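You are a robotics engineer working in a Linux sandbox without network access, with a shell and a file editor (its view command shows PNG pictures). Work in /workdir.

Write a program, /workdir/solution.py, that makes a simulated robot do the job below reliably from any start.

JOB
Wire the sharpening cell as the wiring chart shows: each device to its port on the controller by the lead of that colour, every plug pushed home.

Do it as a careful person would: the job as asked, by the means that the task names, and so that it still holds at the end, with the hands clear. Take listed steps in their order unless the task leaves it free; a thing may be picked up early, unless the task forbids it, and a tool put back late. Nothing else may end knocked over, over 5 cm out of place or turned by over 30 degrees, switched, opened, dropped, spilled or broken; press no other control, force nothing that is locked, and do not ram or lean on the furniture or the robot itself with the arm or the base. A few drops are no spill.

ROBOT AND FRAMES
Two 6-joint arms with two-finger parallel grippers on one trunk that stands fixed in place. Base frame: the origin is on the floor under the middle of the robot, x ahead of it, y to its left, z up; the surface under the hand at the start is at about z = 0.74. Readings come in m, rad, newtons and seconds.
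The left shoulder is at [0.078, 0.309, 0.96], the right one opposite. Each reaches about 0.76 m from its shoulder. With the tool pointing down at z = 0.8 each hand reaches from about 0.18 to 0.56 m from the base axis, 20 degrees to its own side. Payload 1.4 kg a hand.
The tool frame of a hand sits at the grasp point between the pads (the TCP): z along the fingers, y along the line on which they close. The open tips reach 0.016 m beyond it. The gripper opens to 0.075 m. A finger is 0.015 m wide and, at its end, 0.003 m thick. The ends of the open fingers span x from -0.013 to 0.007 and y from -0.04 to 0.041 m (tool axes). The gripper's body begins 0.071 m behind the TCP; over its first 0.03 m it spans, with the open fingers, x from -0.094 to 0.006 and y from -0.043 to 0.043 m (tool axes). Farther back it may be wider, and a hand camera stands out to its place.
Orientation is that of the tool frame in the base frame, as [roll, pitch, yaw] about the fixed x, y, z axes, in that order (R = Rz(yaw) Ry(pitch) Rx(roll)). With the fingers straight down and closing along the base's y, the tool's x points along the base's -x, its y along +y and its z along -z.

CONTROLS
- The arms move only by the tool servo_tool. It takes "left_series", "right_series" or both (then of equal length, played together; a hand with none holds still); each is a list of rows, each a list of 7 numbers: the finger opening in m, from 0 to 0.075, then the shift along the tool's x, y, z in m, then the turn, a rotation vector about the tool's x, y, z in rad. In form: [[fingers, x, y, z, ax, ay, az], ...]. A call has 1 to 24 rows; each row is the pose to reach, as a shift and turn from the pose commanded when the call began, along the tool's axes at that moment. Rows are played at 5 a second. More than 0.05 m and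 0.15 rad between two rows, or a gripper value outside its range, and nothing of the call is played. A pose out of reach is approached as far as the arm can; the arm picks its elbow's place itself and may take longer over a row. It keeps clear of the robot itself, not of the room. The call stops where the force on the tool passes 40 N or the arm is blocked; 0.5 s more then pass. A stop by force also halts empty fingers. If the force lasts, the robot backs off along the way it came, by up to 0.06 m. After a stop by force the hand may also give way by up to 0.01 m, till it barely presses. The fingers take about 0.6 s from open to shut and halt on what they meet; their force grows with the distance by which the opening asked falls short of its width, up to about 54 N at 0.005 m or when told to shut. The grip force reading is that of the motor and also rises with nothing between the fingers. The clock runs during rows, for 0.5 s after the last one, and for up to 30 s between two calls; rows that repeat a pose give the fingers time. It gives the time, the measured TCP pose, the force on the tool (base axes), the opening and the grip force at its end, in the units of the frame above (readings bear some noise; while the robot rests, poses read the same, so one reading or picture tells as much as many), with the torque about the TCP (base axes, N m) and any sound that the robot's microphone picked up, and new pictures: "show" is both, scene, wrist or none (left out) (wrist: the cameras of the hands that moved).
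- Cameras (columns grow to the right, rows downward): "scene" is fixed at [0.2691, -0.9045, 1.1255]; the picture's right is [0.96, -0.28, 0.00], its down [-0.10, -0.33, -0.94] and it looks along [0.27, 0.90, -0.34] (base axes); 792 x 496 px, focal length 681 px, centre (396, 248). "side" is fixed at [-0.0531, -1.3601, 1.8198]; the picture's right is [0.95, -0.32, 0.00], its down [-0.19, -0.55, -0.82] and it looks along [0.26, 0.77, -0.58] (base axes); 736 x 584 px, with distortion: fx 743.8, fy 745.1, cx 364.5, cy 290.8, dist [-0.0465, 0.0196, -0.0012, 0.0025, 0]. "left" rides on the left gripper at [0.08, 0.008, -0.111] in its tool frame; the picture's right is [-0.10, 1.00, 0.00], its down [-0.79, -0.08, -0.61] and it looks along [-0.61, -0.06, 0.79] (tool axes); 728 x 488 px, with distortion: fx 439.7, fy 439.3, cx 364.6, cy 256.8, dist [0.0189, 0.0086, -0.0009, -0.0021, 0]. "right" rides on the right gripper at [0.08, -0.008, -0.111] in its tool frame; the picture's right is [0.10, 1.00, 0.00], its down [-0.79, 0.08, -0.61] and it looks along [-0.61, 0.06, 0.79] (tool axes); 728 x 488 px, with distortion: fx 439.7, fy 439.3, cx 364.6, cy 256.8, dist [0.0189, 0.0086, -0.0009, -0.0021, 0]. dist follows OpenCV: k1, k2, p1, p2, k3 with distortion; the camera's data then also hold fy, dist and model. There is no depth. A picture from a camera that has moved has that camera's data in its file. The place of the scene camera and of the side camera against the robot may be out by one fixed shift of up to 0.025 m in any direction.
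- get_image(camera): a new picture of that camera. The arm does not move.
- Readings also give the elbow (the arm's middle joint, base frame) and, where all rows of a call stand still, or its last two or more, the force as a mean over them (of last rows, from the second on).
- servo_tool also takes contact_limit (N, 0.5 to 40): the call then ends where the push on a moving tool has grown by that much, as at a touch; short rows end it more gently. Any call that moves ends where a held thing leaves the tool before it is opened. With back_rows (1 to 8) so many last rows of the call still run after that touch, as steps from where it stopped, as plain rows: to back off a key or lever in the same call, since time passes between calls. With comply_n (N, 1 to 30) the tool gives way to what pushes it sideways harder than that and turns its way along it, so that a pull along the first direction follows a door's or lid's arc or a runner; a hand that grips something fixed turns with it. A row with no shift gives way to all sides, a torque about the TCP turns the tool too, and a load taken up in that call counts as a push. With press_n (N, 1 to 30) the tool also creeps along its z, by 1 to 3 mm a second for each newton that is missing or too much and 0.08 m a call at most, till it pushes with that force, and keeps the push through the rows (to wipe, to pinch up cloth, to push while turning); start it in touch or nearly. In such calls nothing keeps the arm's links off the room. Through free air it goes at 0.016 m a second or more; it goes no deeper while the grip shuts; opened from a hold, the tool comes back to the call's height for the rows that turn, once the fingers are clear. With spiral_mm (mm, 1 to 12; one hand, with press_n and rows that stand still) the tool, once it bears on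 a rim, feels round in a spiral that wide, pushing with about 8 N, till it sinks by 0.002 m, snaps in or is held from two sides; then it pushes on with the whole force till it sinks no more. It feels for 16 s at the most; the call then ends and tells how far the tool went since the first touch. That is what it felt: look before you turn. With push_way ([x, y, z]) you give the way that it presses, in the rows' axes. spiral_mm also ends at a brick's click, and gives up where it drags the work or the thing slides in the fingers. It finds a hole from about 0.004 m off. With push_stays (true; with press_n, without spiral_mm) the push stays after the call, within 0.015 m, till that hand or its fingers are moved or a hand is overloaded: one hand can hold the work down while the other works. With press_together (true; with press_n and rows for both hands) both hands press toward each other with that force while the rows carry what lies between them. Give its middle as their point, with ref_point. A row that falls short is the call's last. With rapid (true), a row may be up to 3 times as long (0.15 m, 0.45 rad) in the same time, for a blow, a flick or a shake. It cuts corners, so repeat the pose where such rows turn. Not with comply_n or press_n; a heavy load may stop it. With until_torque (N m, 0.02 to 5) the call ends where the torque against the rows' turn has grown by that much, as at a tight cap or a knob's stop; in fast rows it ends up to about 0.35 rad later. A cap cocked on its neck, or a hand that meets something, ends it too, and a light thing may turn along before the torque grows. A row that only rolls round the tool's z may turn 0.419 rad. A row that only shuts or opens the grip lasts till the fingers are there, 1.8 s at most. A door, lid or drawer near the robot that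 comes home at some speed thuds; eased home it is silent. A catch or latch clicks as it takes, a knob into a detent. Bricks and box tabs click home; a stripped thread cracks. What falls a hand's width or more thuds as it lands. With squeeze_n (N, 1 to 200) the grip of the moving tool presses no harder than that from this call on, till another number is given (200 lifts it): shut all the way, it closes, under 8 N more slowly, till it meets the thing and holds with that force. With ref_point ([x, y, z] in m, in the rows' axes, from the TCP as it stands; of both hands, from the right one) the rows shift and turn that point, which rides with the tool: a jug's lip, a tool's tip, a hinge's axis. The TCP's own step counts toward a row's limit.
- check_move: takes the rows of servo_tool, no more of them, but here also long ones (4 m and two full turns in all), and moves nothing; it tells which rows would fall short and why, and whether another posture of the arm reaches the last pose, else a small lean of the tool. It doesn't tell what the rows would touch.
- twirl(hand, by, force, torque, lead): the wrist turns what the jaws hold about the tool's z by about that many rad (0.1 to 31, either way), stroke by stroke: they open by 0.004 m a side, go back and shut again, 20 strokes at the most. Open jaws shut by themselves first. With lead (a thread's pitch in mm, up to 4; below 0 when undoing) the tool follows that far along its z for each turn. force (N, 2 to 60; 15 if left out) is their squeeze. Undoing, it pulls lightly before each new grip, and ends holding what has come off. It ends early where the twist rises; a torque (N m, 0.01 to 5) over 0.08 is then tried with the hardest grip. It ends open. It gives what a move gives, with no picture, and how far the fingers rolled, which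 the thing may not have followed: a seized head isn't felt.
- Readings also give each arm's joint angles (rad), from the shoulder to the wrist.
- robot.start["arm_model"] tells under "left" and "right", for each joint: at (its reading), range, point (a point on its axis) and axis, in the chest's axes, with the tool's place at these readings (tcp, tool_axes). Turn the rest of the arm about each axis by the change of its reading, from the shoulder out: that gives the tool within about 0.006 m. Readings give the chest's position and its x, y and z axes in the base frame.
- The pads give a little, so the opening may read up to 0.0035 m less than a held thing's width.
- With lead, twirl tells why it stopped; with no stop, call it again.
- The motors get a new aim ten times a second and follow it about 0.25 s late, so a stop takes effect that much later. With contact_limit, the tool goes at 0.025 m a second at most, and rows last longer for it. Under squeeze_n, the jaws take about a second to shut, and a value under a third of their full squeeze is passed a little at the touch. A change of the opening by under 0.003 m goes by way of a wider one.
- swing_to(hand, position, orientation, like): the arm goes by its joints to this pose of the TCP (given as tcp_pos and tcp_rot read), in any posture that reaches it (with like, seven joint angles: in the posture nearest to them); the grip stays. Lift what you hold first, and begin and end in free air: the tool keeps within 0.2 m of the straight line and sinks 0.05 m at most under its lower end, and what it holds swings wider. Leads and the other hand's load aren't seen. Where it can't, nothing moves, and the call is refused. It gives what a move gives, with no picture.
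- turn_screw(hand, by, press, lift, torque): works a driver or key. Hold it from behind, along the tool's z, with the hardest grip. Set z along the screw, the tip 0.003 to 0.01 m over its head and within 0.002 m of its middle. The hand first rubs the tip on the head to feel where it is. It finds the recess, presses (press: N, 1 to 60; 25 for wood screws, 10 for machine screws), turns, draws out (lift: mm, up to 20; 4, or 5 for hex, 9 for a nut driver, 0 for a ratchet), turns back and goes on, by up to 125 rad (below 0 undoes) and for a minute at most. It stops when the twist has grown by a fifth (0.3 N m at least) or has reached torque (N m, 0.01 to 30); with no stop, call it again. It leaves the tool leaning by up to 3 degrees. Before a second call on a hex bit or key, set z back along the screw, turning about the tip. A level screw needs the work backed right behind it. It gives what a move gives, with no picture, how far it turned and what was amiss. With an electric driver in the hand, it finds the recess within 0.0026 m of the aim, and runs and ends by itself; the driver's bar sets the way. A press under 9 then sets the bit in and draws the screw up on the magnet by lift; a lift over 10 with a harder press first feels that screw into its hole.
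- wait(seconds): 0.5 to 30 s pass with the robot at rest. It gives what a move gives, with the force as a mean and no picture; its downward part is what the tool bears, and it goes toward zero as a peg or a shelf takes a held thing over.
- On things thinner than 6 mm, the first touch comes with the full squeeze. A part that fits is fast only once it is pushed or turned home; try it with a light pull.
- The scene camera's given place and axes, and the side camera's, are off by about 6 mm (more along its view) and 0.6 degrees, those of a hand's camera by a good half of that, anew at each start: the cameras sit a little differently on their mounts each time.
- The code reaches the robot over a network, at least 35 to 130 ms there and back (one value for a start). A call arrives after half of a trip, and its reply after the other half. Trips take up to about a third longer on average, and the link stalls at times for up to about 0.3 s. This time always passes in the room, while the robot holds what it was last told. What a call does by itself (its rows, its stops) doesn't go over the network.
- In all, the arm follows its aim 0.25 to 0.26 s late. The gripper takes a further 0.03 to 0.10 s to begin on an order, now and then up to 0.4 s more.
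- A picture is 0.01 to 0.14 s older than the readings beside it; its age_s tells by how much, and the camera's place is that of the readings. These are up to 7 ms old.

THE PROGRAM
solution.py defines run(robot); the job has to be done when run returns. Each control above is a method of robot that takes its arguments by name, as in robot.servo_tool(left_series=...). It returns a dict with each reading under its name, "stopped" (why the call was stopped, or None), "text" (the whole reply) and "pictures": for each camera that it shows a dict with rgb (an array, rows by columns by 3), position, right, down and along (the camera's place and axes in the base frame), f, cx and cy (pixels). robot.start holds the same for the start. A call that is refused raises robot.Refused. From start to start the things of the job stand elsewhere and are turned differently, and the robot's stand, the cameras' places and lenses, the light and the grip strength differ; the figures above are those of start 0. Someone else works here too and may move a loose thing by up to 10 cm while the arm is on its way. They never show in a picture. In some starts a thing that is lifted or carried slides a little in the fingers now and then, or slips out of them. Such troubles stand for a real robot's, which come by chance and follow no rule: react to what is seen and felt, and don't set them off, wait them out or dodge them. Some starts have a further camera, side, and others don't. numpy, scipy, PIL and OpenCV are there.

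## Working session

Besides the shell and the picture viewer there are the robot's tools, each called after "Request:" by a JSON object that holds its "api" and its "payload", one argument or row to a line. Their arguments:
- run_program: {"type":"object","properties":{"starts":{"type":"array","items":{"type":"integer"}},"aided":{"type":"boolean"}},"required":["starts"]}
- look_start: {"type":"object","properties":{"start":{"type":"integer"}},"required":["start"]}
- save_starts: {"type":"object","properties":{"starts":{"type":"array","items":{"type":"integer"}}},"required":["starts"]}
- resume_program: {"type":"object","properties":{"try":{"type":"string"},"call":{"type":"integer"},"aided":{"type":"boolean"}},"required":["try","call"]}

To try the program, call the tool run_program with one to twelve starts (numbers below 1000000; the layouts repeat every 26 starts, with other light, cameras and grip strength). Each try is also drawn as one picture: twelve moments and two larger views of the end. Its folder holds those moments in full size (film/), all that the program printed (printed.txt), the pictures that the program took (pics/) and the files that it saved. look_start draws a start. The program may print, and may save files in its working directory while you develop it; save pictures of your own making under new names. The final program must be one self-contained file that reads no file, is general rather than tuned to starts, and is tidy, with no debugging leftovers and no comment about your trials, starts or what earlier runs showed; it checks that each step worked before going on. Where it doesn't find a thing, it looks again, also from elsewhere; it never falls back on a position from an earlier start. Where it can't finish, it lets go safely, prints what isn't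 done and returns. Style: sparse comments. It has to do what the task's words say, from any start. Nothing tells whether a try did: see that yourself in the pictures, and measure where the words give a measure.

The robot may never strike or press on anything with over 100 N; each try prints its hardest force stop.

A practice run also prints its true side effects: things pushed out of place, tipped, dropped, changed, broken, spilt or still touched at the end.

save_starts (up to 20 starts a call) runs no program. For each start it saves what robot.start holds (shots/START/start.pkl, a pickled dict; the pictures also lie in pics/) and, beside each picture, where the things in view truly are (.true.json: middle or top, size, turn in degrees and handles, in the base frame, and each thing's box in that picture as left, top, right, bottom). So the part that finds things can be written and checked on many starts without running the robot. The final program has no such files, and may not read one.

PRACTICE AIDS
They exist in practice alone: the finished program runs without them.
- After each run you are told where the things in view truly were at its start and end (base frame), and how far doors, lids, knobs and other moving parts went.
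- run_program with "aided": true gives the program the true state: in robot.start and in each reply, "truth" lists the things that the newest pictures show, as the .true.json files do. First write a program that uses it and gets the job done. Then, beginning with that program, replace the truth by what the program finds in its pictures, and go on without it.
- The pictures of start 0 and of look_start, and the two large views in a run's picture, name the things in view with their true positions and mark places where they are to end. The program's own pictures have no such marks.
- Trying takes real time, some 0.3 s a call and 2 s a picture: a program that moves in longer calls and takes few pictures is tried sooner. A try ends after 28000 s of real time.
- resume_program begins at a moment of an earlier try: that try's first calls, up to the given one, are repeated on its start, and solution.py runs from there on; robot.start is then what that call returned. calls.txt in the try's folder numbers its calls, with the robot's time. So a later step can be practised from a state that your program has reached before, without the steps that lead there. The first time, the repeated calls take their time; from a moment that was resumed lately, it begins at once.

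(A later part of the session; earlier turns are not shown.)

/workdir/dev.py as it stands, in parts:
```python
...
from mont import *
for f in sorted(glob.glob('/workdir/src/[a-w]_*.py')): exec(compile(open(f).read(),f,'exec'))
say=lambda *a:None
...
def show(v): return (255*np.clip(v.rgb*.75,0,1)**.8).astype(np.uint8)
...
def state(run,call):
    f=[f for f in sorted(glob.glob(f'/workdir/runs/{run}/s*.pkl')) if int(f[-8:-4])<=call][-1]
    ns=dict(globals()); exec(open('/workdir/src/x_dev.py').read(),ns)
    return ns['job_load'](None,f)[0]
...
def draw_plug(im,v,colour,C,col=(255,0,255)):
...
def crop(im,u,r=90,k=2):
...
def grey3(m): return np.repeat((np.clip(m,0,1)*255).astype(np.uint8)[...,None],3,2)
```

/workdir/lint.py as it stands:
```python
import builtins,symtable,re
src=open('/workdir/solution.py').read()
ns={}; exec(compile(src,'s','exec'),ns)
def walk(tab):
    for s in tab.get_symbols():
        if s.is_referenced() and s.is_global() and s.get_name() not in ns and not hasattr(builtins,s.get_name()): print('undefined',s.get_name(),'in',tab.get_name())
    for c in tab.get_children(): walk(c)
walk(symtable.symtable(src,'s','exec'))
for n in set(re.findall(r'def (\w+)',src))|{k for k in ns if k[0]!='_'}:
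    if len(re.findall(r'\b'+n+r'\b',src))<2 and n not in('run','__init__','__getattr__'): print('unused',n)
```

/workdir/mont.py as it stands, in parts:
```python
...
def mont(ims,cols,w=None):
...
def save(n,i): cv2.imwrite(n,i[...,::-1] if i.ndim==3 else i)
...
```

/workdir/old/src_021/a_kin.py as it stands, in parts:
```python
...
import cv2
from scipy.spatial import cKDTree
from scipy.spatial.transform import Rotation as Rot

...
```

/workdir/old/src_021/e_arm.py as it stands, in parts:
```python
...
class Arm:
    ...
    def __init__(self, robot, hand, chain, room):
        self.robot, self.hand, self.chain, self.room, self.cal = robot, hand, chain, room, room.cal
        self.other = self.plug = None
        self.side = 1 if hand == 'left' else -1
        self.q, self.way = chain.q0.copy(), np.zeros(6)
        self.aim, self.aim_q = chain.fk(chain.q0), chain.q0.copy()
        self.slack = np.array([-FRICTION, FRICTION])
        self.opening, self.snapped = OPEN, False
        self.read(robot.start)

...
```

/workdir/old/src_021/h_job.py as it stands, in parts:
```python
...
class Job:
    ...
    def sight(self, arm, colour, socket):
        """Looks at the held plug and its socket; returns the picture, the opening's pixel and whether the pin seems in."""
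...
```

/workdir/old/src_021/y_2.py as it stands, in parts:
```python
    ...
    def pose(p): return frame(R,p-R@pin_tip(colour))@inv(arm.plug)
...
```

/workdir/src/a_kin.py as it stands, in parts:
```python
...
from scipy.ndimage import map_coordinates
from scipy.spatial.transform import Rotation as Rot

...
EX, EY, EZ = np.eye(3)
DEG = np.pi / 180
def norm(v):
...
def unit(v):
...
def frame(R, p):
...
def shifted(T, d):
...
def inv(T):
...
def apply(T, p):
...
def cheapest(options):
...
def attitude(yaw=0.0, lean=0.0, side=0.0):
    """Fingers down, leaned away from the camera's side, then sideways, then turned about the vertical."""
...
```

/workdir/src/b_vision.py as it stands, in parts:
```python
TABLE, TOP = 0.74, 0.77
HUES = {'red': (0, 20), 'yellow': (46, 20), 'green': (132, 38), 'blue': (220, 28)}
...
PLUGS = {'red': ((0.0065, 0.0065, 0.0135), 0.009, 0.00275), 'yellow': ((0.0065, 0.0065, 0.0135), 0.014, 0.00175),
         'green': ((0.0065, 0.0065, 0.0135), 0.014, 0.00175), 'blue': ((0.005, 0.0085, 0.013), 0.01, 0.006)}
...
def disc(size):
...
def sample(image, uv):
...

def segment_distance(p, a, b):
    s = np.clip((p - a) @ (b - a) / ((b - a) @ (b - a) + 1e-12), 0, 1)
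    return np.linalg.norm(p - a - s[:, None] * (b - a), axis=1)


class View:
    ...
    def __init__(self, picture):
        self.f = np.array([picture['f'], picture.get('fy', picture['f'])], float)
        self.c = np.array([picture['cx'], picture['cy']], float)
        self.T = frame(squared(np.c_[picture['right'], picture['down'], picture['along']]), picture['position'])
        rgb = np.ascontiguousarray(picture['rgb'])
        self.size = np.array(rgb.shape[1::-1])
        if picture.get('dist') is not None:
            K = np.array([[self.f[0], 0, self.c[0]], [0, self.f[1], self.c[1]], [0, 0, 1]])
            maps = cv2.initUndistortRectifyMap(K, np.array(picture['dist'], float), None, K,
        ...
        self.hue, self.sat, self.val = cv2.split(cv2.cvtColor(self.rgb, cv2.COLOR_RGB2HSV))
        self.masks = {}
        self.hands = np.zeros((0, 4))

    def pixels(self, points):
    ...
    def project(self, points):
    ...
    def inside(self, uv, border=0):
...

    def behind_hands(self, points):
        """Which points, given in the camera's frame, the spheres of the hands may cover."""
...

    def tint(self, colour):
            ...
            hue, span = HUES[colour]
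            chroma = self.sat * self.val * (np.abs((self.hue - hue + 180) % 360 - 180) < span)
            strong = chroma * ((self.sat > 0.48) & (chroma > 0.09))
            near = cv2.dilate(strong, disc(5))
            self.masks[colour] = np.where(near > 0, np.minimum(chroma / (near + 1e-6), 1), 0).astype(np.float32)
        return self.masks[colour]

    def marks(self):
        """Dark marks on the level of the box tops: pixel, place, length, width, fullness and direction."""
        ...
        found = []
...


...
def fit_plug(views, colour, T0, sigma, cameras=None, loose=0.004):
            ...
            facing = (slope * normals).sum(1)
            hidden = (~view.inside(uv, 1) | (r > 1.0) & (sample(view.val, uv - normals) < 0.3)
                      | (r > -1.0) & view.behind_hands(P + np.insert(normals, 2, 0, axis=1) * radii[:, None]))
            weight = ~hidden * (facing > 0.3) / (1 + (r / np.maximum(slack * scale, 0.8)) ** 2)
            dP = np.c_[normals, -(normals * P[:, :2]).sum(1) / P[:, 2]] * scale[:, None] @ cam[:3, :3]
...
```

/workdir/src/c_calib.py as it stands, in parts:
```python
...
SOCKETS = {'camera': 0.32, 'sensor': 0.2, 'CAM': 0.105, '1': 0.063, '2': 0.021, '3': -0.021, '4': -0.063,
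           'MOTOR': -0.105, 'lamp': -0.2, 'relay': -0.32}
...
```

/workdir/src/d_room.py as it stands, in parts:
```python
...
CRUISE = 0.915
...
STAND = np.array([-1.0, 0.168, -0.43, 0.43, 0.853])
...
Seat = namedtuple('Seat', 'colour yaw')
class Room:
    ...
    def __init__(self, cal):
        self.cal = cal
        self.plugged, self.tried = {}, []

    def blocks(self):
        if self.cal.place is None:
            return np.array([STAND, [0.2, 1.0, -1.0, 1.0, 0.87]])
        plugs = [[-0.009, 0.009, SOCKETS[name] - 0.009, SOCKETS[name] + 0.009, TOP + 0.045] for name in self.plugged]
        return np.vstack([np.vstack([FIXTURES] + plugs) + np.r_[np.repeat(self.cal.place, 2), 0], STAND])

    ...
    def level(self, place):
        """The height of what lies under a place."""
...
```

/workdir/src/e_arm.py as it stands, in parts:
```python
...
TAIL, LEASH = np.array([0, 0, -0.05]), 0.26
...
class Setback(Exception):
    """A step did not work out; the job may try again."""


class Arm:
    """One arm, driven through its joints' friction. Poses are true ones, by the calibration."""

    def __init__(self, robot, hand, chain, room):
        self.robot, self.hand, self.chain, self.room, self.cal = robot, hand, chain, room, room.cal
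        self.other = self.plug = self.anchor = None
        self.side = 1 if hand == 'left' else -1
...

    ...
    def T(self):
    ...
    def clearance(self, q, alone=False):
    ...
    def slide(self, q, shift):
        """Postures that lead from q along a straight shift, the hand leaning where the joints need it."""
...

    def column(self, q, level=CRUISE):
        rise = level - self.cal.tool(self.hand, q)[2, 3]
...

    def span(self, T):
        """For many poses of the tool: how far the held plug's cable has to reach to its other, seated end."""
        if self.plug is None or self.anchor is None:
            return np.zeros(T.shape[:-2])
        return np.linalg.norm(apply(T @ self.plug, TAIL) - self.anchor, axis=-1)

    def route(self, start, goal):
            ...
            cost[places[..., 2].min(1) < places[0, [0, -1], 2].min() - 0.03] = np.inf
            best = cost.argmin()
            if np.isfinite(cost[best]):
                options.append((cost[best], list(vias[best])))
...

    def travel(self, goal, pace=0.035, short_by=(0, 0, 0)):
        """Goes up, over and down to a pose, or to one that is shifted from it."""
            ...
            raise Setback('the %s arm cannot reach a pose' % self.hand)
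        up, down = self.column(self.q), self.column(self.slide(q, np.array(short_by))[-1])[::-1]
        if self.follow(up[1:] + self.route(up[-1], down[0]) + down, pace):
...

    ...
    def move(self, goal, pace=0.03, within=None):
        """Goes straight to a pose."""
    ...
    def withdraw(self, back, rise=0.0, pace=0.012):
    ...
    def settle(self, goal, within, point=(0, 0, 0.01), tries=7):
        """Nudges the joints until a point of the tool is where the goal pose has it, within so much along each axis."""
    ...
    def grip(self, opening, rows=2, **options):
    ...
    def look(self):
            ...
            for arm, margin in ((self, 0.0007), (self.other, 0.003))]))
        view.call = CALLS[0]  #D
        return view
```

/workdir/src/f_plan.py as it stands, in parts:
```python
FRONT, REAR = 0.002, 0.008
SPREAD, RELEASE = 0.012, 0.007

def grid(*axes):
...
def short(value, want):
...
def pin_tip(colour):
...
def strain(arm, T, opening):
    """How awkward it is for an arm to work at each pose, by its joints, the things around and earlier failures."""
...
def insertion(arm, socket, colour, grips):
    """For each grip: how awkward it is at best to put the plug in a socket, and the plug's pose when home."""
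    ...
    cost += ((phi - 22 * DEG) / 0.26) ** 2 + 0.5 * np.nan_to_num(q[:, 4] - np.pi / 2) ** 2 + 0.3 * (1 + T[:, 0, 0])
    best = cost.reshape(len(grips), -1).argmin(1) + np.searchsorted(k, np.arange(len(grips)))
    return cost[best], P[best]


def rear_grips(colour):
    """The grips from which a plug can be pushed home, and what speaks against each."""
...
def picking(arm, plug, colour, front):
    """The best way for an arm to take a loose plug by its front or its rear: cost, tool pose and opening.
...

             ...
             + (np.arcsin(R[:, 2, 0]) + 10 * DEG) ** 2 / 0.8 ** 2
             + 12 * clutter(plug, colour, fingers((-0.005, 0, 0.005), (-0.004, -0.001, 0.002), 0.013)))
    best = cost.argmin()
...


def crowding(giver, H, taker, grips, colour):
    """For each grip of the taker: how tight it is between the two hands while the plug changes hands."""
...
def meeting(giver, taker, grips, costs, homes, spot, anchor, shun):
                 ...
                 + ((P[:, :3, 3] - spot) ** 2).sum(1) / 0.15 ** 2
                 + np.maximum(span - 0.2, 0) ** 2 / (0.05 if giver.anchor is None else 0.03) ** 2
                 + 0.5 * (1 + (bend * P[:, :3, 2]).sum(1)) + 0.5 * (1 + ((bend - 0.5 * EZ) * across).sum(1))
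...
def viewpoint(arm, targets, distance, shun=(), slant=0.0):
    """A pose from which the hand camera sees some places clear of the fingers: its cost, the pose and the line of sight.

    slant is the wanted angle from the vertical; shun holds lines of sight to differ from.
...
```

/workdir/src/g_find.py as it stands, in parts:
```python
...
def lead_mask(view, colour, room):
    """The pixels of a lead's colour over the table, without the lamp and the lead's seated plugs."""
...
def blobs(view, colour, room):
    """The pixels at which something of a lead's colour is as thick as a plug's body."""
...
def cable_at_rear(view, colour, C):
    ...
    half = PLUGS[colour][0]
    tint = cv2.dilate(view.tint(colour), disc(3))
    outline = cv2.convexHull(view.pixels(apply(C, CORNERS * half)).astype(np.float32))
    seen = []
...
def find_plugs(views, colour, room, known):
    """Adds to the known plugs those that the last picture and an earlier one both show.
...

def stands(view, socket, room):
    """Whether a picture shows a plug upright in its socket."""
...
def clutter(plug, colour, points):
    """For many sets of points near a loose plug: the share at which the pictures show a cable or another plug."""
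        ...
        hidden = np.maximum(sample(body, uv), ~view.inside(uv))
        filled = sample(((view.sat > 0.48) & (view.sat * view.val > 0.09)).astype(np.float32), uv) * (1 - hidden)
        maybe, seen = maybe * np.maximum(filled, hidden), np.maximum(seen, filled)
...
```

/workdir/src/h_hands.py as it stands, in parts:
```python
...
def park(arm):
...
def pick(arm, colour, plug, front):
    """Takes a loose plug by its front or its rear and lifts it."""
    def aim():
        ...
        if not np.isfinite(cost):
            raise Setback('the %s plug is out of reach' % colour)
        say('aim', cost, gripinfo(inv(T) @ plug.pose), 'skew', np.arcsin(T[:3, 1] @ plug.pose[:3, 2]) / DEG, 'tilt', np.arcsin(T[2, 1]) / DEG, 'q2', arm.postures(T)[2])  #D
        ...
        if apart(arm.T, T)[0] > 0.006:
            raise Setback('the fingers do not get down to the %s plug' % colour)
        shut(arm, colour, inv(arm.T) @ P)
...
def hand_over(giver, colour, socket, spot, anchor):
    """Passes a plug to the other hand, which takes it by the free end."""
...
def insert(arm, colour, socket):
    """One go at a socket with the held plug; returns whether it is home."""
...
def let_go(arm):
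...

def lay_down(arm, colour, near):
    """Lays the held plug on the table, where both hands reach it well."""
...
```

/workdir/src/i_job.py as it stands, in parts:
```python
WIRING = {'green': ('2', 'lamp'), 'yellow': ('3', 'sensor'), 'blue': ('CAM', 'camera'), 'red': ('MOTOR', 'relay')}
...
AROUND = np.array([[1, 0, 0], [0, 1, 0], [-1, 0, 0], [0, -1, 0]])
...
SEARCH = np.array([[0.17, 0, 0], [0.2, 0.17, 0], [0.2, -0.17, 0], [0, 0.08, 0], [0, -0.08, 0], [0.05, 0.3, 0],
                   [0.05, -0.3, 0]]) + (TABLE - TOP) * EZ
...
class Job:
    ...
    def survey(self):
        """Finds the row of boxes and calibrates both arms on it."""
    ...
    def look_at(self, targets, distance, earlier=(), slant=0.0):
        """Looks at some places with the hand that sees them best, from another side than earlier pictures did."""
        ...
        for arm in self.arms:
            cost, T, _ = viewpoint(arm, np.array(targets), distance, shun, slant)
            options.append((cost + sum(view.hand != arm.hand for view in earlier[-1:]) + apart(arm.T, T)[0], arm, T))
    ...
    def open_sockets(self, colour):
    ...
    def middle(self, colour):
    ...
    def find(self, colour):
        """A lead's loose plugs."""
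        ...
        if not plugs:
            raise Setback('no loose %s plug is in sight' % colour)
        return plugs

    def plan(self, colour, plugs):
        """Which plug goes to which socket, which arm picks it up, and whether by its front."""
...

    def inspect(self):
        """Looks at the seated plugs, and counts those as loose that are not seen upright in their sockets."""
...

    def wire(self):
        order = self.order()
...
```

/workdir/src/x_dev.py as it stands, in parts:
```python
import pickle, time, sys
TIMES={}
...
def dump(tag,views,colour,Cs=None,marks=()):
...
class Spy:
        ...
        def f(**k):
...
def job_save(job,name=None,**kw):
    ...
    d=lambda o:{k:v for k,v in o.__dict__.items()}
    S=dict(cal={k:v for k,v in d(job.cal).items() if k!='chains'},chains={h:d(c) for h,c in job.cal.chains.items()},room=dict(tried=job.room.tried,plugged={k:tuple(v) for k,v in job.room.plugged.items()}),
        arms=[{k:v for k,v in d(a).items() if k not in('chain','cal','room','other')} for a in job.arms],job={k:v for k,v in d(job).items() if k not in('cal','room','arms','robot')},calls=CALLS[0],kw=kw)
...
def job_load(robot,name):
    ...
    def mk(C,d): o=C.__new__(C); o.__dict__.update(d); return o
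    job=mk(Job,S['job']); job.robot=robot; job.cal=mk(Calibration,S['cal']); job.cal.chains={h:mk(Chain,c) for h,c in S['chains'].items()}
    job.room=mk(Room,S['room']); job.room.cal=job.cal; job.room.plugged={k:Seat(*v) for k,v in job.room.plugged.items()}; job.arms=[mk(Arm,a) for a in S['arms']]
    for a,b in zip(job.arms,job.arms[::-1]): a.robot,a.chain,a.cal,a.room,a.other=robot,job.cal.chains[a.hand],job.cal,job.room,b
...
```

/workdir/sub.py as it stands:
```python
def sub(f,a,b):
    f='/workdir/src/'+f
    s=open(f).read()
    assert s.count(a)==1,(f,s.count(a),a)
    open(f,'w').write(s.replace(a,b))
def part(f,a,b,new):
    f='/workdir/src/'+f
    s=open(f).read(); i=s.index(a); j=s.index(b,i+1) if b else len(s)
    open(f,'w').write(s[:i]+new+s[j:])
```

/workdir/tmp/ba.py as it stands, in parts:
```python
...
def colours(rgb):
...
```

```bash
cd /workdir && cp -r src old/src_029 && cat > tmp/e1.py <<'E'
import sys; sys.path.insert(0,'/workdir')
from sub import *
sub('b_vision.py',"""def segment_distance(""","""def blocked(points, eye, blocks, margin):
    \"\"\"Which points have one of the blocks, widened by a margin, between them and the eye.\"\"\"
    ray = eye - points + 1e-9
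    hit = np.zeros(points.shape[:-1], bool)
    for x0, x1, y0, y1, top in blocks:
        a, b = (np.array([x0, y0, 0]) - margin - points) / ray, (np.array([x1, y1, top]) + margin - points) / ray
        hit |= np.maximum(np.minimum(a, b).max(-1), 0) < np.minimum(np.maximum(a, b).min(-1), 1)
    return hit


def segment_distance(""")
sub('b_vision.py',"""        self.masks = {}
        self.hands = np.zeros((0, 4))
""","""        chroma = self.sat * self.val
        self.vivid = (self.sat > 0.48) & (chroma > 0.09)
        # Highlights are paler, and count where a vivid rim borders on them.
        self.vivid |= (self.sat > 0.28) & (chroma > 0.22) & (cv2.dilate(self.vivid.astype(np.uint8), disc(41)) > 0)
        self.masks = {}
        self.hands, self.blocks = np.zeros((0, 4)), np.zeros((0, 5))
""")
part('b_vision.py',"    def behind_hands","    def marks",'''    def covered(self, points):
        """Which points, given in the camera's frame, the hands or the boxes may cover."""
        distance = np.linalg.norm(points, axis=1, keepdims=True)
        along = points / distance @ self.hands[:, :3].T
        beside = (self.hands[:, :3] ** 2).sum(1) - along ** 2
        radius = self.hands[:, 3]
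        return (((beside < radius ** 2) & (along > radius) & (along < distance + 0.5 * radius)).any(1)
                | blocked(apply(self.T, points), self.T[:3, 3], self.blocks, 0.001))

    def tint(self, colour):
        """How much of each pixel has that colour, from 0 to 1."""
        if colour not in self.masks:
            hue, span = HUES[colour]
            chroma = self.sat * self.val * (np.abs((self.hue - hue + 180) % 360 - 180) < span)
            near = cv2.dilate(chroma * self.vivid, disc(5))
            self.masks[colour] = np.where(near > 0, np.minimum(chroma / (near + 1e-6), 1), 0).astype(np.float32)
        return self.masks[colour]

    def foreign(self, colour):
        """The pixels on or beside things of the other colours."""
        if ('not', colour) not in self.masks:
            others = self.vivid & (self.tint(colour) < 0.1)
            self.masks['not', colour] = cv2.dilate(others.astype(np.float32), disc(5))
        return self.masks['not', colour]

''')
sub('b_vision.py',"""            hidden = (~view.inside(uv, 1) | (r > 1.0) & (sample(view.val, uv - normals) < 0.3)
                      | (r > -1.0) & view.behind_hands(P + np.insert(normals, 2, 0, axis=1) * radii[:, None]))
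""","""            screened = (sample(view.val, uv - normals) < 0.3) | (sample(view.foreign(colour), uv - normals) > 0.5)
            hidden = (~view.inside(uv, 1) | (r > 1.0) & screened
                      | (r > -1.0) & view.covered(P + np.insert(normals, 2, 0, axis=1) * radii[:, None]))
""")
sub('e_arm.py',"""        view.call = CALLS[0]  #D""","""        view.blocks = self.room.blocks(plugs=False)
        view.call = CALLS[0]  #D""")
sub('d_room.py',"""    def blocks(self):
        if self.cal.place is None:
            return np.array([STAND, [0.2, 1.0, -1.0, 1.0, 0.87]])
        plugs = [[-0.009, 0.009, SOCKETS[name] - 0.009, SOCKETS[name] + 0.009, TOP + 0.045] for name in self.plugged]
""","""    def blocks(self, plugs=True):
        if self.cal.place is None:
            return np.array([STAND, [0.2, 1.0, -1.0, 1.0, 0.87]])
        plugs = [[-0.009, 0.009, SOCKETS[name] - 0.009, SOCKETS[name] + 0.009, TOP + 0.045]
                 for name in self.plugged if plugs]
""")
sub('g_find.py',"""    tint = cv2.dilate(view.tint(colour), disc(3))
""","""    tint = np.maximum(cv2.dilate(view.tint(colour), disc(3)), 0.5 * view.foreign(colour))
""")
sub('g_find.py',"""sample(((view.sat > 0.48) & (view.sat * view.val > 0.09)).astype(np.float32), uv)""","""sample(view.vivid.astype(np.float32), uv)""")
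E
python3 tmp/e1.py && cat >> dev.py <<'E'
_view_at=view_at
def view_at(run,call):
    v=_view_at(run,call)
    if v is not None: v.blocks=state(run,max(call,60)).room.blocks(False)
    return v
E
cat > tmp/t7.py <<'E'
import sys; sys.path.insert(0,'/workdir')
from dev import *
import dev
dev.say=lambda *a:print('   ',*a)
o=[]
for run,calls,c in (('029_start2',(489,491),'blue'),('029_start12',(279,281),'yellow'),('029_start12',(291,294),'yellow'),('029_start12',(325,327),'yellow'),('029_start12',(337,339),'yellow')):
    job=state(run,calls[0]); vs=[view_at(run,k) for k in calls]; known=[]
    print(run,calls)
    for k in (1,2): find_plugs(vs[:k],c,job.room,known)
    for v in vs:
        im=show(v)
        for p in known:
            for w,C in p.sights:
                if w is v: draw_plug(im,v,c,C)
        u=v.project(known[0].pose[:3,3]) if known else v.blobs[0]
        o.append(crop(im,u,50,4))
v=view_at('029_start1',149); u=v.project(np.array([.588,-.139,.747])); o+=[crop(grey3(v.tint('green')),u,50,4),crop(grey3(v.vivid),u,50,4)]
save('tmp/m.png',mont(o,4,1200))
E
python3 tmp/t7.py
```

```text
029_start2 (489, 491)
      fit 0.8432313595484312 [0.504 0.175 0.748] [-0.023 -0.986  0.163] [-0.945  0.284]
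029_start12 (279, 281)
      fit 0.5448399673020686 [0.488 0.05  0.749] [ 0.189 -0.977 -0.103] [-0.994  0.041]
029_start12 (291, 294)
      fit 0.7031894738062412 [0.489 0.052 0.748] [ 0.169 -0.986 -0.012] [-0.998 -0.059]
029_start12 (325, 327)
      fit 0.5391308330799146 [0.488 0.051 0.745] [ 0.28  -0.85  -0.445] [-0.864  0.233]
029_start12 (337, 339)
      fit 0.4963875633030089 [0.487 0.05  0.751] [ 0.257 -0.904 -0.341] [-0.922  0.185]
```

View /workdir/tmp/m.png

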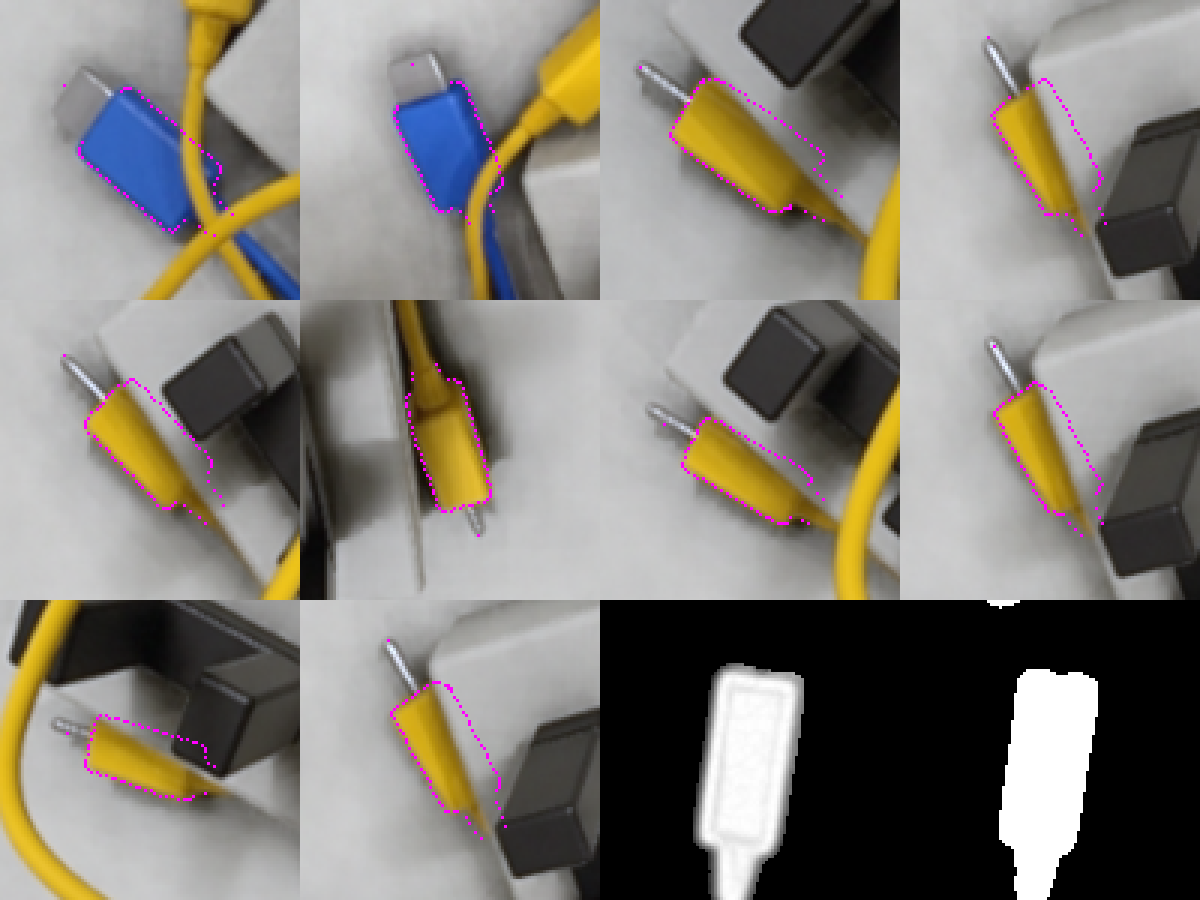

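```bash
cd /workdir && cat > tmp/e2.py <<'E'
import sys; sys.path.insert(0,'/workdir')
from sub import *
sub('a_kin.py',"from scipy.spatial.transform","from scipy.spatial import cKDTree\nfrom scipy.spatial.transform")
sub('d_room.py',"""        self.plugged, self.tried = {}, []
""","""        self.plugged, self.tried = {}, []
        # Of the lead in hand: its seated end, and in the plug's and the room's axes the way that its cable should curve.
        self.anchor = self.bow = None
""")
sub('e_arm.py',"self.other = self.plug = self.anchor = None","self.other = self.plug = None")
sub('e_arm.py',"if self.plug is None or self.anchor is None:","if self.plug is None or self.room.anchor is None:")
sub('e_arm.py',"TAIL) - self.anchor, axis=-1)","TAIL) - self.room.anchor, axis=-1)")
sub('e_arm.py','''    """A step did not work out; the job may try again."""
''','''    """A step did not work out; the job may try again."""


class Awkward(Setback):
    """A plug cannot be picked up as it lies."""
''')
sub('e_arm.py',"def column(self, q, level=CRUISE):","def column(self, q, level):")
sub('e_arm.py',"def travel(self, goal, pace=0.035, short_by=(0, 0, 0)):","def travel(self, goal, pace=0.035, short_by=(0, 0, 0), level=CRUISE):")
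sub('e_arm.py',"self.column(self.q), self.column(self.slide(q, np.array(short_by))[-1])[::-1]","self.column(self.q, level), self.column(self.slide(q, np.array(short_by))[-1], level)[::-1]")
sub('f_plan.py',"(0.05 if giver.anchor is None else 0.03)","(0.05 if giver.room.anchor is None else 0.03)")
sub('f_plan.py',"""    best = cost.reshape(len(grips), -1)""","""    if arm.room.bow is not None:
        cost += 1.5 * (1 - P[:, :3, :3] @ arm.room.bow[0] @ arm.room.bow[1])
    best = cost.reshape(len(grips), -1)""")
sub('f_plan.py',"""             + 12 * clutter(""","""             + 3 * blocked(P[:3, 3] + 0 * T[:, :3, 3], apply(T, arm.cal.mounts[arm.hand][:3, 3]), arm.room.blocks(), 0.0)
             + 12 * clutter(""")
sub('f_plan.py',"""def crowding(""",'''def free_places(middle, others):
    """Places on the table at which a plug is easy to pick up, and what speaks against each."""
    dx, dy = grid((-0.11, 0.14, 0.17, 0.2), np.arange(-4, 5) * 0.035)
    places = np.c_[middle[0] + dx, middle[1] + dy, TABLE + 0 * dx]
    cost = 7 * np.linalg.norm(places[:, :2] - [0.45, 0], axis=1) + 2 * (dx < 0) + 5 * (places[:, 0] < 0.27)
    if len(others):
        cost += 4 * short(cKDTree(others).query(places)[0], 0.07)
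    return places, cost


def towing(arm, cable, others, plug):
    """The best way for an arm to take a lead by its cable, near the plug: the cost and the tool's pose."""
    tree, places, yaws, costs = cKDTree(cable), [], [], []
    for point in cable[::len(cable) // 120 + 1]:
        near = cable[tree.query_ball_point(point, 0.016)]
        spread, axes = np.linalg.eigh(np.cov(near.T, bias=True))
        place = near[np.linalg.norm(near - point, axis=1) < 0.008].mean(0)
        places.append(place)
        yaws.append(np.arctan2(axes[1, 2], axes[0, 2]))
        costs.append(6 * spread[1] / (spread[2] + 1e-9) + 100 * short(spread[2], 0.006 ** 2) + (axes[2, 2] / 0.5) ** 2
                     + ((norm(place - plug) - 0.04) / 0.06) ** 2
                     + (0 if arm.room.anchor is None else 100 * short(norm(place - arm.room.anchor), 0.12)))
    k, turn, lean = grid(np.arange(len(places)), np.array([-20, 0, 20, 160, 180, 200]) * DEG, np.arange(-2, 4) * 12 * DEG)
    R = attitude(np.array(yaws)[k] + turn, lean)
    T = frame(R, np.array(places)[k] - R @ [0.001, 0, 0.005])
    tips = apply(T, np.c_[tuple(grid((-0.003, 0.006), (-0.5 * TOWING, 0, 0.5 * TOWING), 0.016))])
    floor = np.array([arm.room.level(place) for place in places])[k]
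    lift = np.maximum(floor - 0.0015 - tips[..., 2].min(1), 0)
    T, tips = shifted(T, np.outer(lift, EZ)), tips + np.outer(lift, EZ)[:, None]
    beside = arm.room.clearance(np.insert(tips + 0.012 * EZ, 3, 0, axis=2)).min(1)
    cost = (np.array(costs)[k] + strain(arm, T, TOWING)[0] + 3 * np.sin(turn) ** 2 + 2 * lean ** 2
            + 30 * short(beside, 0.009))
    if len(others):
        cost += 12 * short(cKDTree(others).query(np.concatenate([tips, tips + 0.02 * EZ], 1))[0].min(1), 0.012)
    return cost.min(), T[cost.argmin()]


def crowding(''')
sub('f_plan.py',"SPREAD, RELEASE = 0.012, 0.007","SPREAD, RELEASE, TOWING = 0.012, 0.007, 0.024")
sub('f_plan.py','''    """A pose from which the hand camera sees some places clear of the fingers: its cost, the pose and the line of sight.
''','''    """A pose from which the hand camera sees some places clear of the fingers, after its cost.
''')
sub('f_plan.py',"""    best = cost.argmin()
    return cost[best], T[best], ray[best]""","""    return cost.min(), T[cost.argmin()]""")
sub('g_find.py','''def stands(''','''def lead_points(views, colour, room, centre):
    """The points round a centre at which three or more pictures show a lead, and none shows that it is not there."""
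    steps = np.arange(-0.18, 0.18, 0.004)
    points = np.c_[tuple(grid(centre[0] + steps, centre[1] + steps, np.arange(TABLE + 0.002, 0.88, 0.004)))]

    def near(view, mask, within):
        P = apply(inv(view.T), points)
        away = sample(cv2.distanceTransform(1 - mask.astype(np.uint8), cv2.DIST_L2, 5), view.pixels(P))
        return away < within * view.f[0] / np.maximum(P[:, 2], 0.05), view.inside(view.pixels(P))

    points = points[sum(np.logical_and(*near(view, lead_mask(view, colour, room), 0.0025)) for view in views) >= 3]
    for view in views:
        vivid, inside = near(view, view.vivid, 0.004)
        points = points[vivid | ~inside | view.covered(apply(inv(view.T), points))]
    return points


def stands(''')
sub('h_hands.py',"""            raise Setback('the %s plug is out of reach' % colour)""","""            raise Awkward('the %s plug is out of reach' % colour)""")
sub('h_hands.py',"""raise Setback('the fingers do not get down""","""raise Awkward('the fingers do not get down""")
part('h_hands.py',"def lay_down(",None,'''def lay_down(arm, colour, places, costs):
    """Lays the held plug on the table at one of some places."""
    k, yaw, lean = grid(np.arange(len(places)), np.arange(-90, 91, 15) * DEG, np.arange(-15, 46, 10) * DEG)
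    T = frame(attitude(yaw, lean), places[k])
    P = T @ arm.plug
    low = np.minimum(apply(P, np.array([pin_tip(colour), -0.02 * EZ]))[..., 2].min(1) - 0.005, T[:, 2, 3] - 0.016)
    T = shifted(T, np.outer(TABLE + 0.002 - low, EZ))
    cost = (costs[k] + strain(arm, T, 0.03)[0] + 3 * P[:, 2, 2] ** 2 + 0.5 * P[:, 0, 2]
            + 100 * np.maximum(arm.span(T) - 0.22, 0))
    T = T[cost.argmin()]
    say('lay down', T[:3, 3], cost.min())  #D
    arm.travel(T, 0.02, 0.02 * EZ)
    arm.move(T, 0.006)
    let_go(arm)


def tow(arm, T, plug, places, costs):
    """Takes a cable between the fingers at the pose T and carries its plug to one of some places."""
    park(arm.other)
    arm.opening = TOWING
    arm.room.tried.append(T)
    arm.travel(T, 0.025, 0.025 * EZ)
    arm.move(shifted(T, 0.015 * EZ), 0.01, 0.002)
    arm.move(T, 0.005)
    arm.settle(T, (0.002, 0.002, 0.001), tries=2)
    arm.grip(0.0, 4)
    say('tow', arm.hand, T[:3, 3], (arm.T - T)[:3, 3] * 1e3, 'gap', arm.gap)  #D
    hanging = min(norm(T[:3, 3] - plug), 0.15)
    k, share = grid(np.arange(len(places)), (1.0, 0.75, 0.5))
    shifts = (places[k] - plug) * [1, 1, 0] * share[:, None]
    goals = shifted(T, shifts + (TABLE + 0.02 + 0.1 * hanging - T[2, 3]) * EZ)
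    cost = costs[k] + strain(arm, goals, TOWING)[0] + 4 * (1 - share) + 8 * short(np.linalg.norm(shifts, axis=1), 0.08)
    if arm.room.anchor is not None:
        slack = min(0.32 - 1.2 * hanging, 0.22)
        cost += 60 * np.maximum(np.linalg.norm(goals[:, :3, 3] - arm.room.anchor, axis=1) - slack, 0)
    say('tow to', goals[cost.argmin(), :3, 3], cost.min())  #D
    if np.isfinite(cost.min()):
        arm.travel(goals[cost.argmin()], 0.02, level=TOP + 0.05 + 0.5 * hanging)
    arm.grip(TOWING, 3)
    arm.withdraw(0.03, 0.02)
''')
sub('i_job.py',"cost, T, _ = viewpoint(","cost, T = viewpoint(")
part('i_job.py',"    def plan(","    def inspect(",'''    def plan(self, colour, plugs, limit):
        """Which plug goes to which socket, which arm picks it up, and whether by its front."""
        sockets, (grips, costs) = self.open_sockets(colour), rear_grips(colour)
        fits = {(arm, name): min((insertion(arm, name, colour, grips)[0] + costs).min(), 15)
                for arm in self.arms for name in sockets}
        options = []
        for plug, arm, front in product(plugs, self.arms, (True, False)):
            cost = picking(arm, plug, colour, front)[0]
            # The port comes first: nothing tall stands by it that the cable could wind round.
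            options += [(cost + fits[arm.other if front else arm, name] + 6 * (name != WIRING[colour][0])
                         + 6 * abs(plug.pose[1, 3] - self.cal.socket(name)[1]), plug, name, arm, front)
                        for name in sockets if cost < limit]
            say('  option', plug.pose[:3, 3], arm.hand, front, cost, [round(fits[arm.other if front else arm, name], 1) for name in sockets])  #D
        if not options:
            raise Awkward('the %s plug lies badly for the hands' % colour)
        cost, plug, socket, arm, front = cheapest(options)  #D
        say('plan', colour, socket, cost, plug.pose[:3, 3], plug.pose[:3, 2], arm.hand, 'front' if front else 'rear')  #D
        return cheapest(options)[1:]

    def connect(self, colour, limit):
        """Puts one loose plug of a lead in one of its sockets, unless picking it up costs more than a limit."""
        room = self.room
        ends = [self.cal.socket(name) + 0.06 * EZ for name in WIRING[colour] if name in room.plugged]
        room.anchor, room.bow = ends[0] if ends else None, None
        plugs = self.find(colour)
        plug, socket, arm, front = self.plan(colour, plugs, limit)
        others = [other.pose for other in plugs if other is not plug]
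        anchor = (ends + [apply(P, TAIL) for P in others + [plug.pose]])[0]
        spot = np.r_[(plug.pose[:2, 3] + self.cal.socket(socket)[:2]) / 2, 0.91]
        pick(arm, colour, plug, front)
        # A cable keeps its curve, so the plug's roll decides where the lead's other end comes to lie.
        outward = unit(EX + 0.7 * unit((anchor - self.cal.socket(socket)) * [1, 1, 0]))
        if others:
            room.bow = unit((others[0] - plug.pose)[:3, 3] @ (arm.T @ arm.plug)[:3, :3] * [1, 1, 0]), outward
        for _ in range(3):
            if insertion(arm, socket, colour, arm.plug[None])[0][0] < 12:
                break
            hand_over(arm, colour, socket, spot, anchor)
            arm = arm.other
        job_save(self, colour=colour, socket=socket, hand=arm.hand)  #D
        if not any(insert(arm, colour, socket) for _ in range(3)):
            raise Setback('the %s plug did not go into %s' % (colour, socket))
        axes = (arm.T @ arm.plug)[:3, :3]
        room.plugged[socket] = Seat(colour, np.arctan2(-axes[0, 1], axes[1, 1]))
        room.tried.clear()
        self.seen[colour] = [] if ends else [self.cal.socket(socket) + 0.17 * outward + (TABLE - TOP) * EZ]
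        say('DONE', colour, socket, '' if room.bow is None else axes @ room.bow[0])  #D
        let_go(arm)

    def places_for(self, colour, others=()):
        seen = [place for other, places in self.seen.items() if other != colour for place in places]
        return free_places(self.middle(colour), seen + list(others))

    def shift(self, colour):
        """Moves a lead's loose plug out into the open by its cable."""
        centre = (self.seen[colour] + [self.middle(colour) + SEARCH[0] / 2])[0]
        views = []
        for slant in (0, 30 * DEG, 30 * DEG, 30 * DEG):
            views += filter(None, [self.look_at(centre + 0.08 * AROUND, 0.3, views, slant)])
            dump('tow', views[-1], colour, [])  #D
        points = {other: lead_points(views, other, self.room, centre) for other in PLUGS}
        cable, others = points.pop(colour), np.vstack(list(points.values()))
        if len(cable) < 20:
            raise Setback('the %s cable is not in sight' % colour)
        plug = centre if self.seen[colour] else max(cable, key=lambda point: norm(point - self.middle(colour)))
        cost, T, arm = cheapest([(*towing(arm, cable, others, plug), arm) for arm in self.arms])
        say('shift', colour, plug, len(cable), len(others), cost)  #D
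        if cost > 30:
            raise Setback('the %s cable is out of reach' % colour)
        tow(arm, T, plug, *self.places_for(colour, others))
        self.seen[colour] = [plug + (arm.T - T)[:3, 3] * [1, 1, 0]]

    def recover(self, colour):
        """Lays down what a hand still holds and takes both hands away."""
        holder = next((arm for arm in self.arms if arm.plug is not None and arm.gap > 0.0015), None)
        for arm in sorted(self.arms, key=lambda arm: arm is holder):
            for attempt in range(4):
                try:
                    if arm is holder and arm.plug is not None and attempt < 3:
                        lay_down(arm, colour, *self.places_for(colour))
                        self.seen[colour].insert(0, np.r_[arm.T[:2, 3], TABLE])
                    elif arm.T[2, 3] < 1.0:
                        arm.plug = None
                        arm.grip(max(arm.opening, arm.gap + RELEASE), 3)
                        arm.withdraw(0.02, 0.02)
                    park(arm)
                    break
                except Setback:
                    say('in recover:', sys.exc_info()[1])  #D
                    arm.withdraw(0.015, 0.025)
            arm.plug = None

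''')
part('i_job.py',"    def wire(",None,'''    def lay(self, colour):
        """Connects both ends of a lead, trying again after setbacks."""
        setbacks, shifts, awkward = 0, 0, False
        while self.open_sockets(colour) and setbacks < 7:
            try:
                job_save(self, colour=colour)  #D
                if awkward:
                    shifts, awkward = shifts + 1, False
                    self.shift(colour)
                self.connect(colour, 8 + 4 * shifts)
                setbacks = shifts = 0
            except Setback as setback:
                say('SETBACK', colour, setback)  #D
                setbacks += 1
                awkward = isinstance(setback, Awkward) or setbacks % 3 == 0
                self.recover(colour)
                if CALLS[0] > 1700: return  #D

    def wire(self):
        order = self.order()
        for _ in range(4):
            for colour in order:
                self.lay(colour)
            self.inspect()
            if not any(self.open_sockets(colour) for colour in order):
                break
            if CALLS[0] > 1500: break  #D


def run(robot):
    robot = Spy(robot)  #D
    job = Job(robot)
    job.survey()
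    job.wire()
    for arm in job.arms:
        park(arm)
    print('plugged:', sorted(job.room.plugged))
    say('END', TIMES)  #D
''')
sub('i_job.py',"raise Setback('no loose %s plug is in sight' % colour)","raise Awkward('no loose %s plug is in sight' % colour)")
sub('x_dev.py',"room=dict(tried=job.room.tried,","room=dict(tried=job.room.tried,anchor=job.room.anchor,bow=job.room.bow,")
sub('x_dev.py',"job.room=mk(Room,S['room']);","job.room=mk(Room,{'anchor':None,'bow':None,**S['room']});")
E
python3 tmp/e2.py && python3 build.py && python3 lint.py; grep -h " aim " runs/029*/log.txt | awk '{print $3}' | sort -n | tr '\n' ' '
cat > tmp/t8.py <<'E'
import sys; sys.path.insert(0,'/workdir')
from dev import *
o=[]
for run,calls,c,centre,anch in (('029_start12',(279,281,291,294),'yellow',[.489,.05,.747],'sensor'),('029_start2',None,'yellow',None,'sensor')):
    if calls is None:
        L=[l.split() for l in open(f'runs/{run}/log.txt')]; f=[int(l[0]) for l in L if l[1]=='find' and l[2]=='yellow']; print(f); calls=f[2:7]
        centre=[float(x.strip('()')) for x in [l for l in L if l[1]=='plan' and l[2]=='yellow'][1][5:8]]
    job=state(run,calls[0]); vs=[view_at(run,k) for k in calls]; job.room.anchor=job.cal.socket(anch)+.06*EZ
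    t=time.time(); pts={k:lead_points(vs,k,job.room,centre) for k in PLUGS}; print({k:len(p) for k,p in pts.items()},time.time()-t)
    cable=pts.pop(c); others=np.vstack(list(pts.values()))
    t=time.time(); opts=[(*towing(a,cable,others,np.array(centre)),a) for a in job.arms]; print([(k[0],k[1][:3,3],k[1][:3,2]) for k in opts],time.time()-t)
    T=cheapest(opts)[1]
    for v in vs[:4]:
        im=show(v)
        for P,col in ((cable,(255,0,255)),(others,(0,255,255))):
            for u in v.project(P):
                if v.inside(u,1): im[int(u[1]),int(u[0])]=col
        for u in v.project(apply(T,[[0,-.012,.016],[0,.012,.016]])): cv2.circle(im,tuple(int(x) for x in u),4,(255,0,0),-1)
        o.append(im)
save('tmp/m.png',mont(o,3,1700))
E
python3 tmp/t8.py
```

```text
undefined i in top
undefined j in top
undefined k in top
undefined name in top
undefined y in top
undefined a in top
undefined z in top
unused LOG
unused NUM
unused job_load
1.10 1.10 1.18 1.22 1.23 1.26 1.26 1.41 2.24 2.27 2.38 2.49 2.54 2.55 2.64 2.66 2.68 2.73 2.74 3.53 3.53 3.60 3.62 3.76 3.76 3.92 3.92 4.07 4.12 4.14 4.35 4.63 4.67 4.70 5.09 5.27 5.33 5.68 5.73 6.26 6.30 6.30 6.61 6.71 6.93 7.92 7.93 9.50 9.76 9.83 12.97 {'red': 0, 'yellow': 1510, 'green': 0, 'blue': 222} 1.5183541774749756
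[(np.float64(4.6940245316498235), array([0.475, 0.139, 0.781]), array([ 0.036, -0.205, -0.978])), (np.float64(7.332810931277221), array([0.484, 0.127, 0.833]), array([ 0.205,  0.551, -0.809]))] 0.2006068229675293
[35, 37, 108, 110, 141, 144, 155, 158, 181, 184]
{'red': 0, 'yellow': 2065, 'green': 0, 'blue': 1163} 1.625412940979004
[(np.float64(2.4728296021018195), array([0.521, 0.214, 0.755]), array([ 0.144,  0.15 , -0.978])), (np.float64(13.732816789645323), array([0.452, 0.163, 0.782]), array([ 0.429,  0.402, -0.809]))] 0.3359959125518799
```

View /workdir/tmp/m.png

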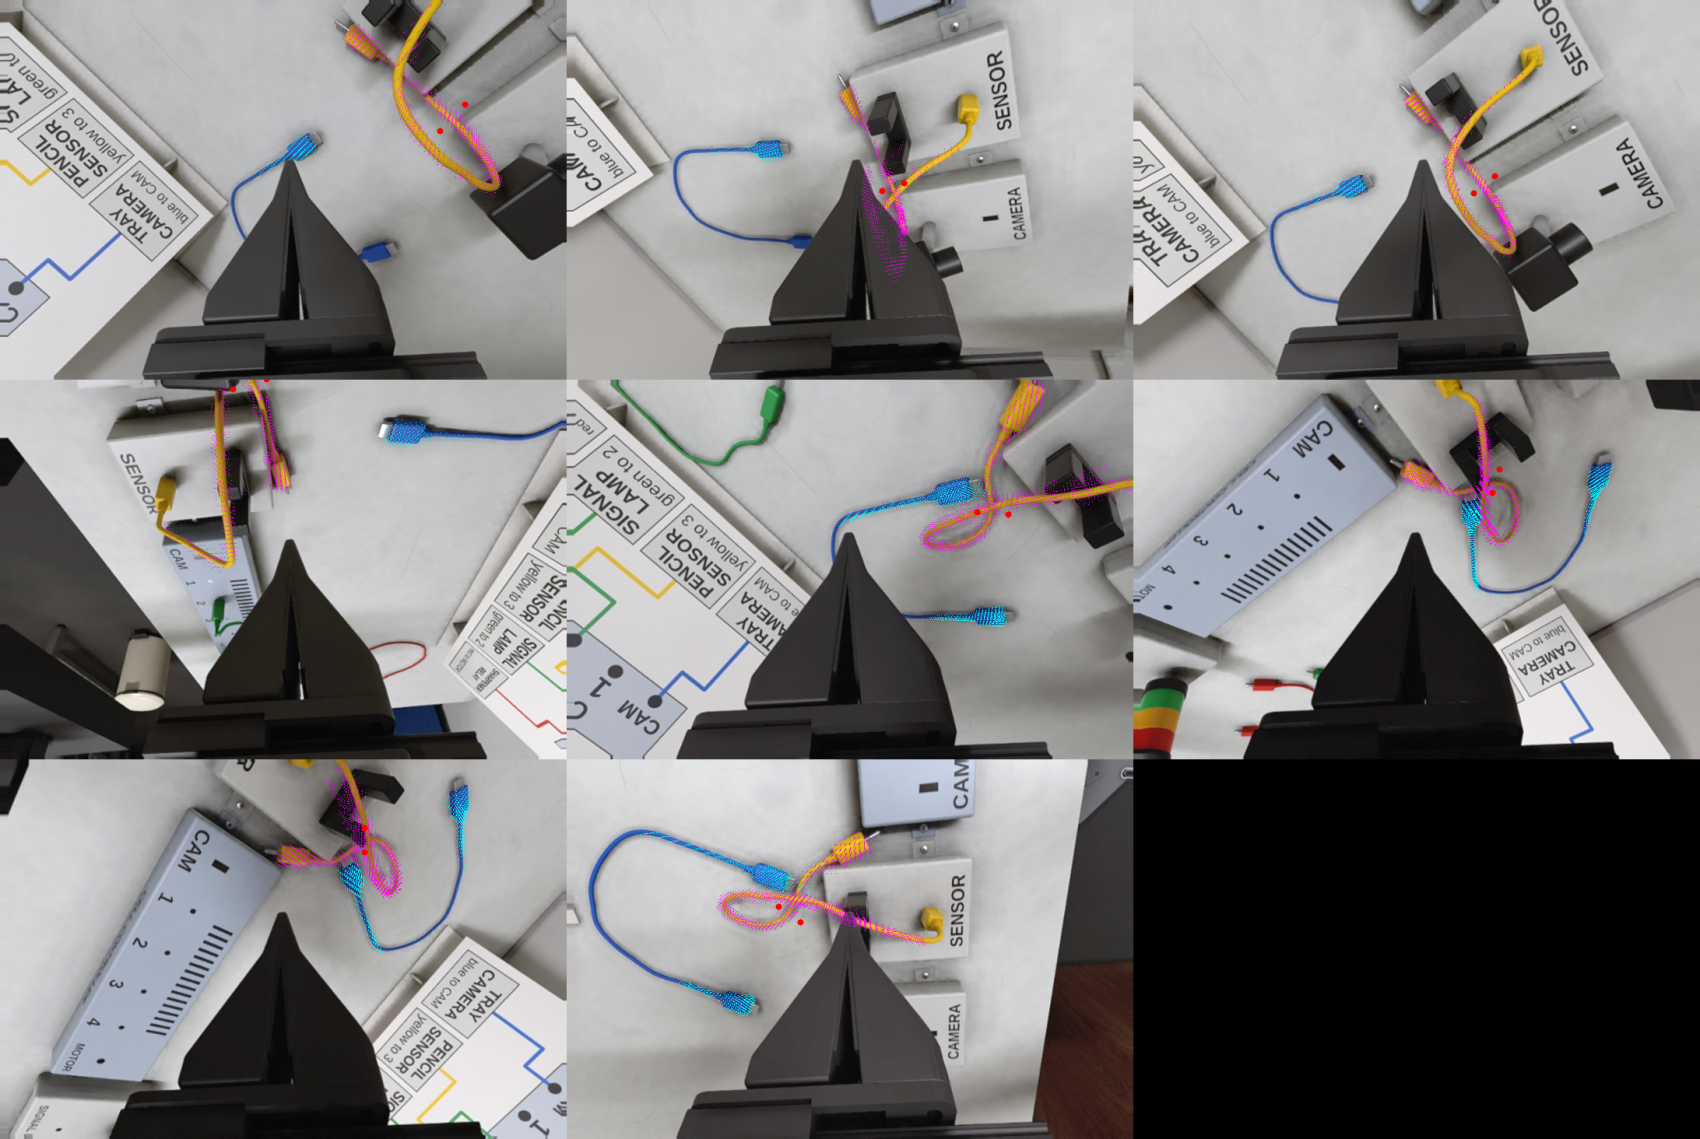

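```bash
cd /workdir && cat > tmp/e3.py <<'E'
import sys; sys.path.insert(0,'/workdir')
from sub import *
sub('e_arm.py','''class Arm:''','''TROUBLE = (Setback, ArithmeticError, LookupError, ValueError, cv2.error)


class Arm:''')
sub('i_job.py',"""            except Setback as setback:
                say('SETBACK', colour, setback)  #D
""","""            except TROUBLE as setback:
                say('SETBACK', colour, setback, '' if isinstance(setback, Setback) else 'CRASH ' + traceback.format_exc()[-900:].replace('\\n', '|'))  #D
""")
sub('i_job.py',"""                except Setback:
                    say('in recover""","""                except TROUBLE:
                    say('in recover""")
sub('x_dev.py',"import pickle, time, sys","import pickle, time, sys, traceback")
sub('i_job.py',"if CALLS[0] > 1700: return","if CALLS[0] > 1500: return")
sub('i_job.py',"if CALLS[0] > 1500: break","if CALLS[0] > 1300: break")
E
python3 tmp/e3.py && python3 build.py && python3 lint.py | grep -v "in top"; cat tmp/off.py; cat tmp/p3.py
```

```text
unused NUM
unused LOG
unused job_load
import sys; sys.path.insert(0,'/workdir')
from dev import *
class Fake:
    def __init__(s,st): s.start=st
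def world(s,place=None):
    st=load(s); ch={h:Chain(st['arm_model'][h],np.array([0,0,.96])) for h in ('left','right')}
    cal=Calibration(ch,{h:inv(ch[h].fk(ch[h].q0))@View(st['pictures'][h]).T for h in ch}); room=Room(cal)
    arms={h:Arm(Fake(st),h,ch[h],room) for h in ch}; arms['left'].other=arms['right']; arms['right'].other=arms['left']
    cal.place=place
    return cal,room,arms
LAY=pickle.load(open('/workdir/tmp/layouts.pkl','rb'))
from off import *
cal,room,arms=world(0)
for n,(place,plugs) in LAY.items():
    cal.place=np.array([.40,-.08]) if place is None else place; o=[]
    for colour,(port,dev_) in WIRING.items():
        R,rc=rear_grips(colour); opts=[]; t0=time.process_time()
        fits={(a,s):(insertion(a,s,colour,R)[0]+rc).min() for a in arms.values() for s in (port,dev_)}
        for c,p,yaw in plugs:
            if c!=colour: continue
            P=lying(c,p,(yaw-90)*DEG)
            for a in arms.values():
                for front in (True,False):
                    cost,T,op=picking(a,Plug(P,[]),c,front,[])
                    if not np.isfinite(cost): continue
                    H=inv(T)@P
                    for s in (port,dev_):
                        opts.append((cost+fits[a.other if front else a,s]+6*abs(p[1]-cal.socket(s)[1])+5*(s==port),a.hand[0]+'FR'[not front]+'%4d k%3d t%3d q%.2f '%(round(grip_of(H)[0]/DEG),np.arcsin(H[1,2])/DEG,np.arcsin(T[2,1])/DEG,a.postures(T)[2])+'DP'[s==port]))
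        c,t=cheapest(opts+[(99,'')]); o.append('%s %4.1f %s'%(colour[0],c,t))
    print('%2d'%n,' | '.join(o),'%.1fs'%(time.process_time()-t0))
```

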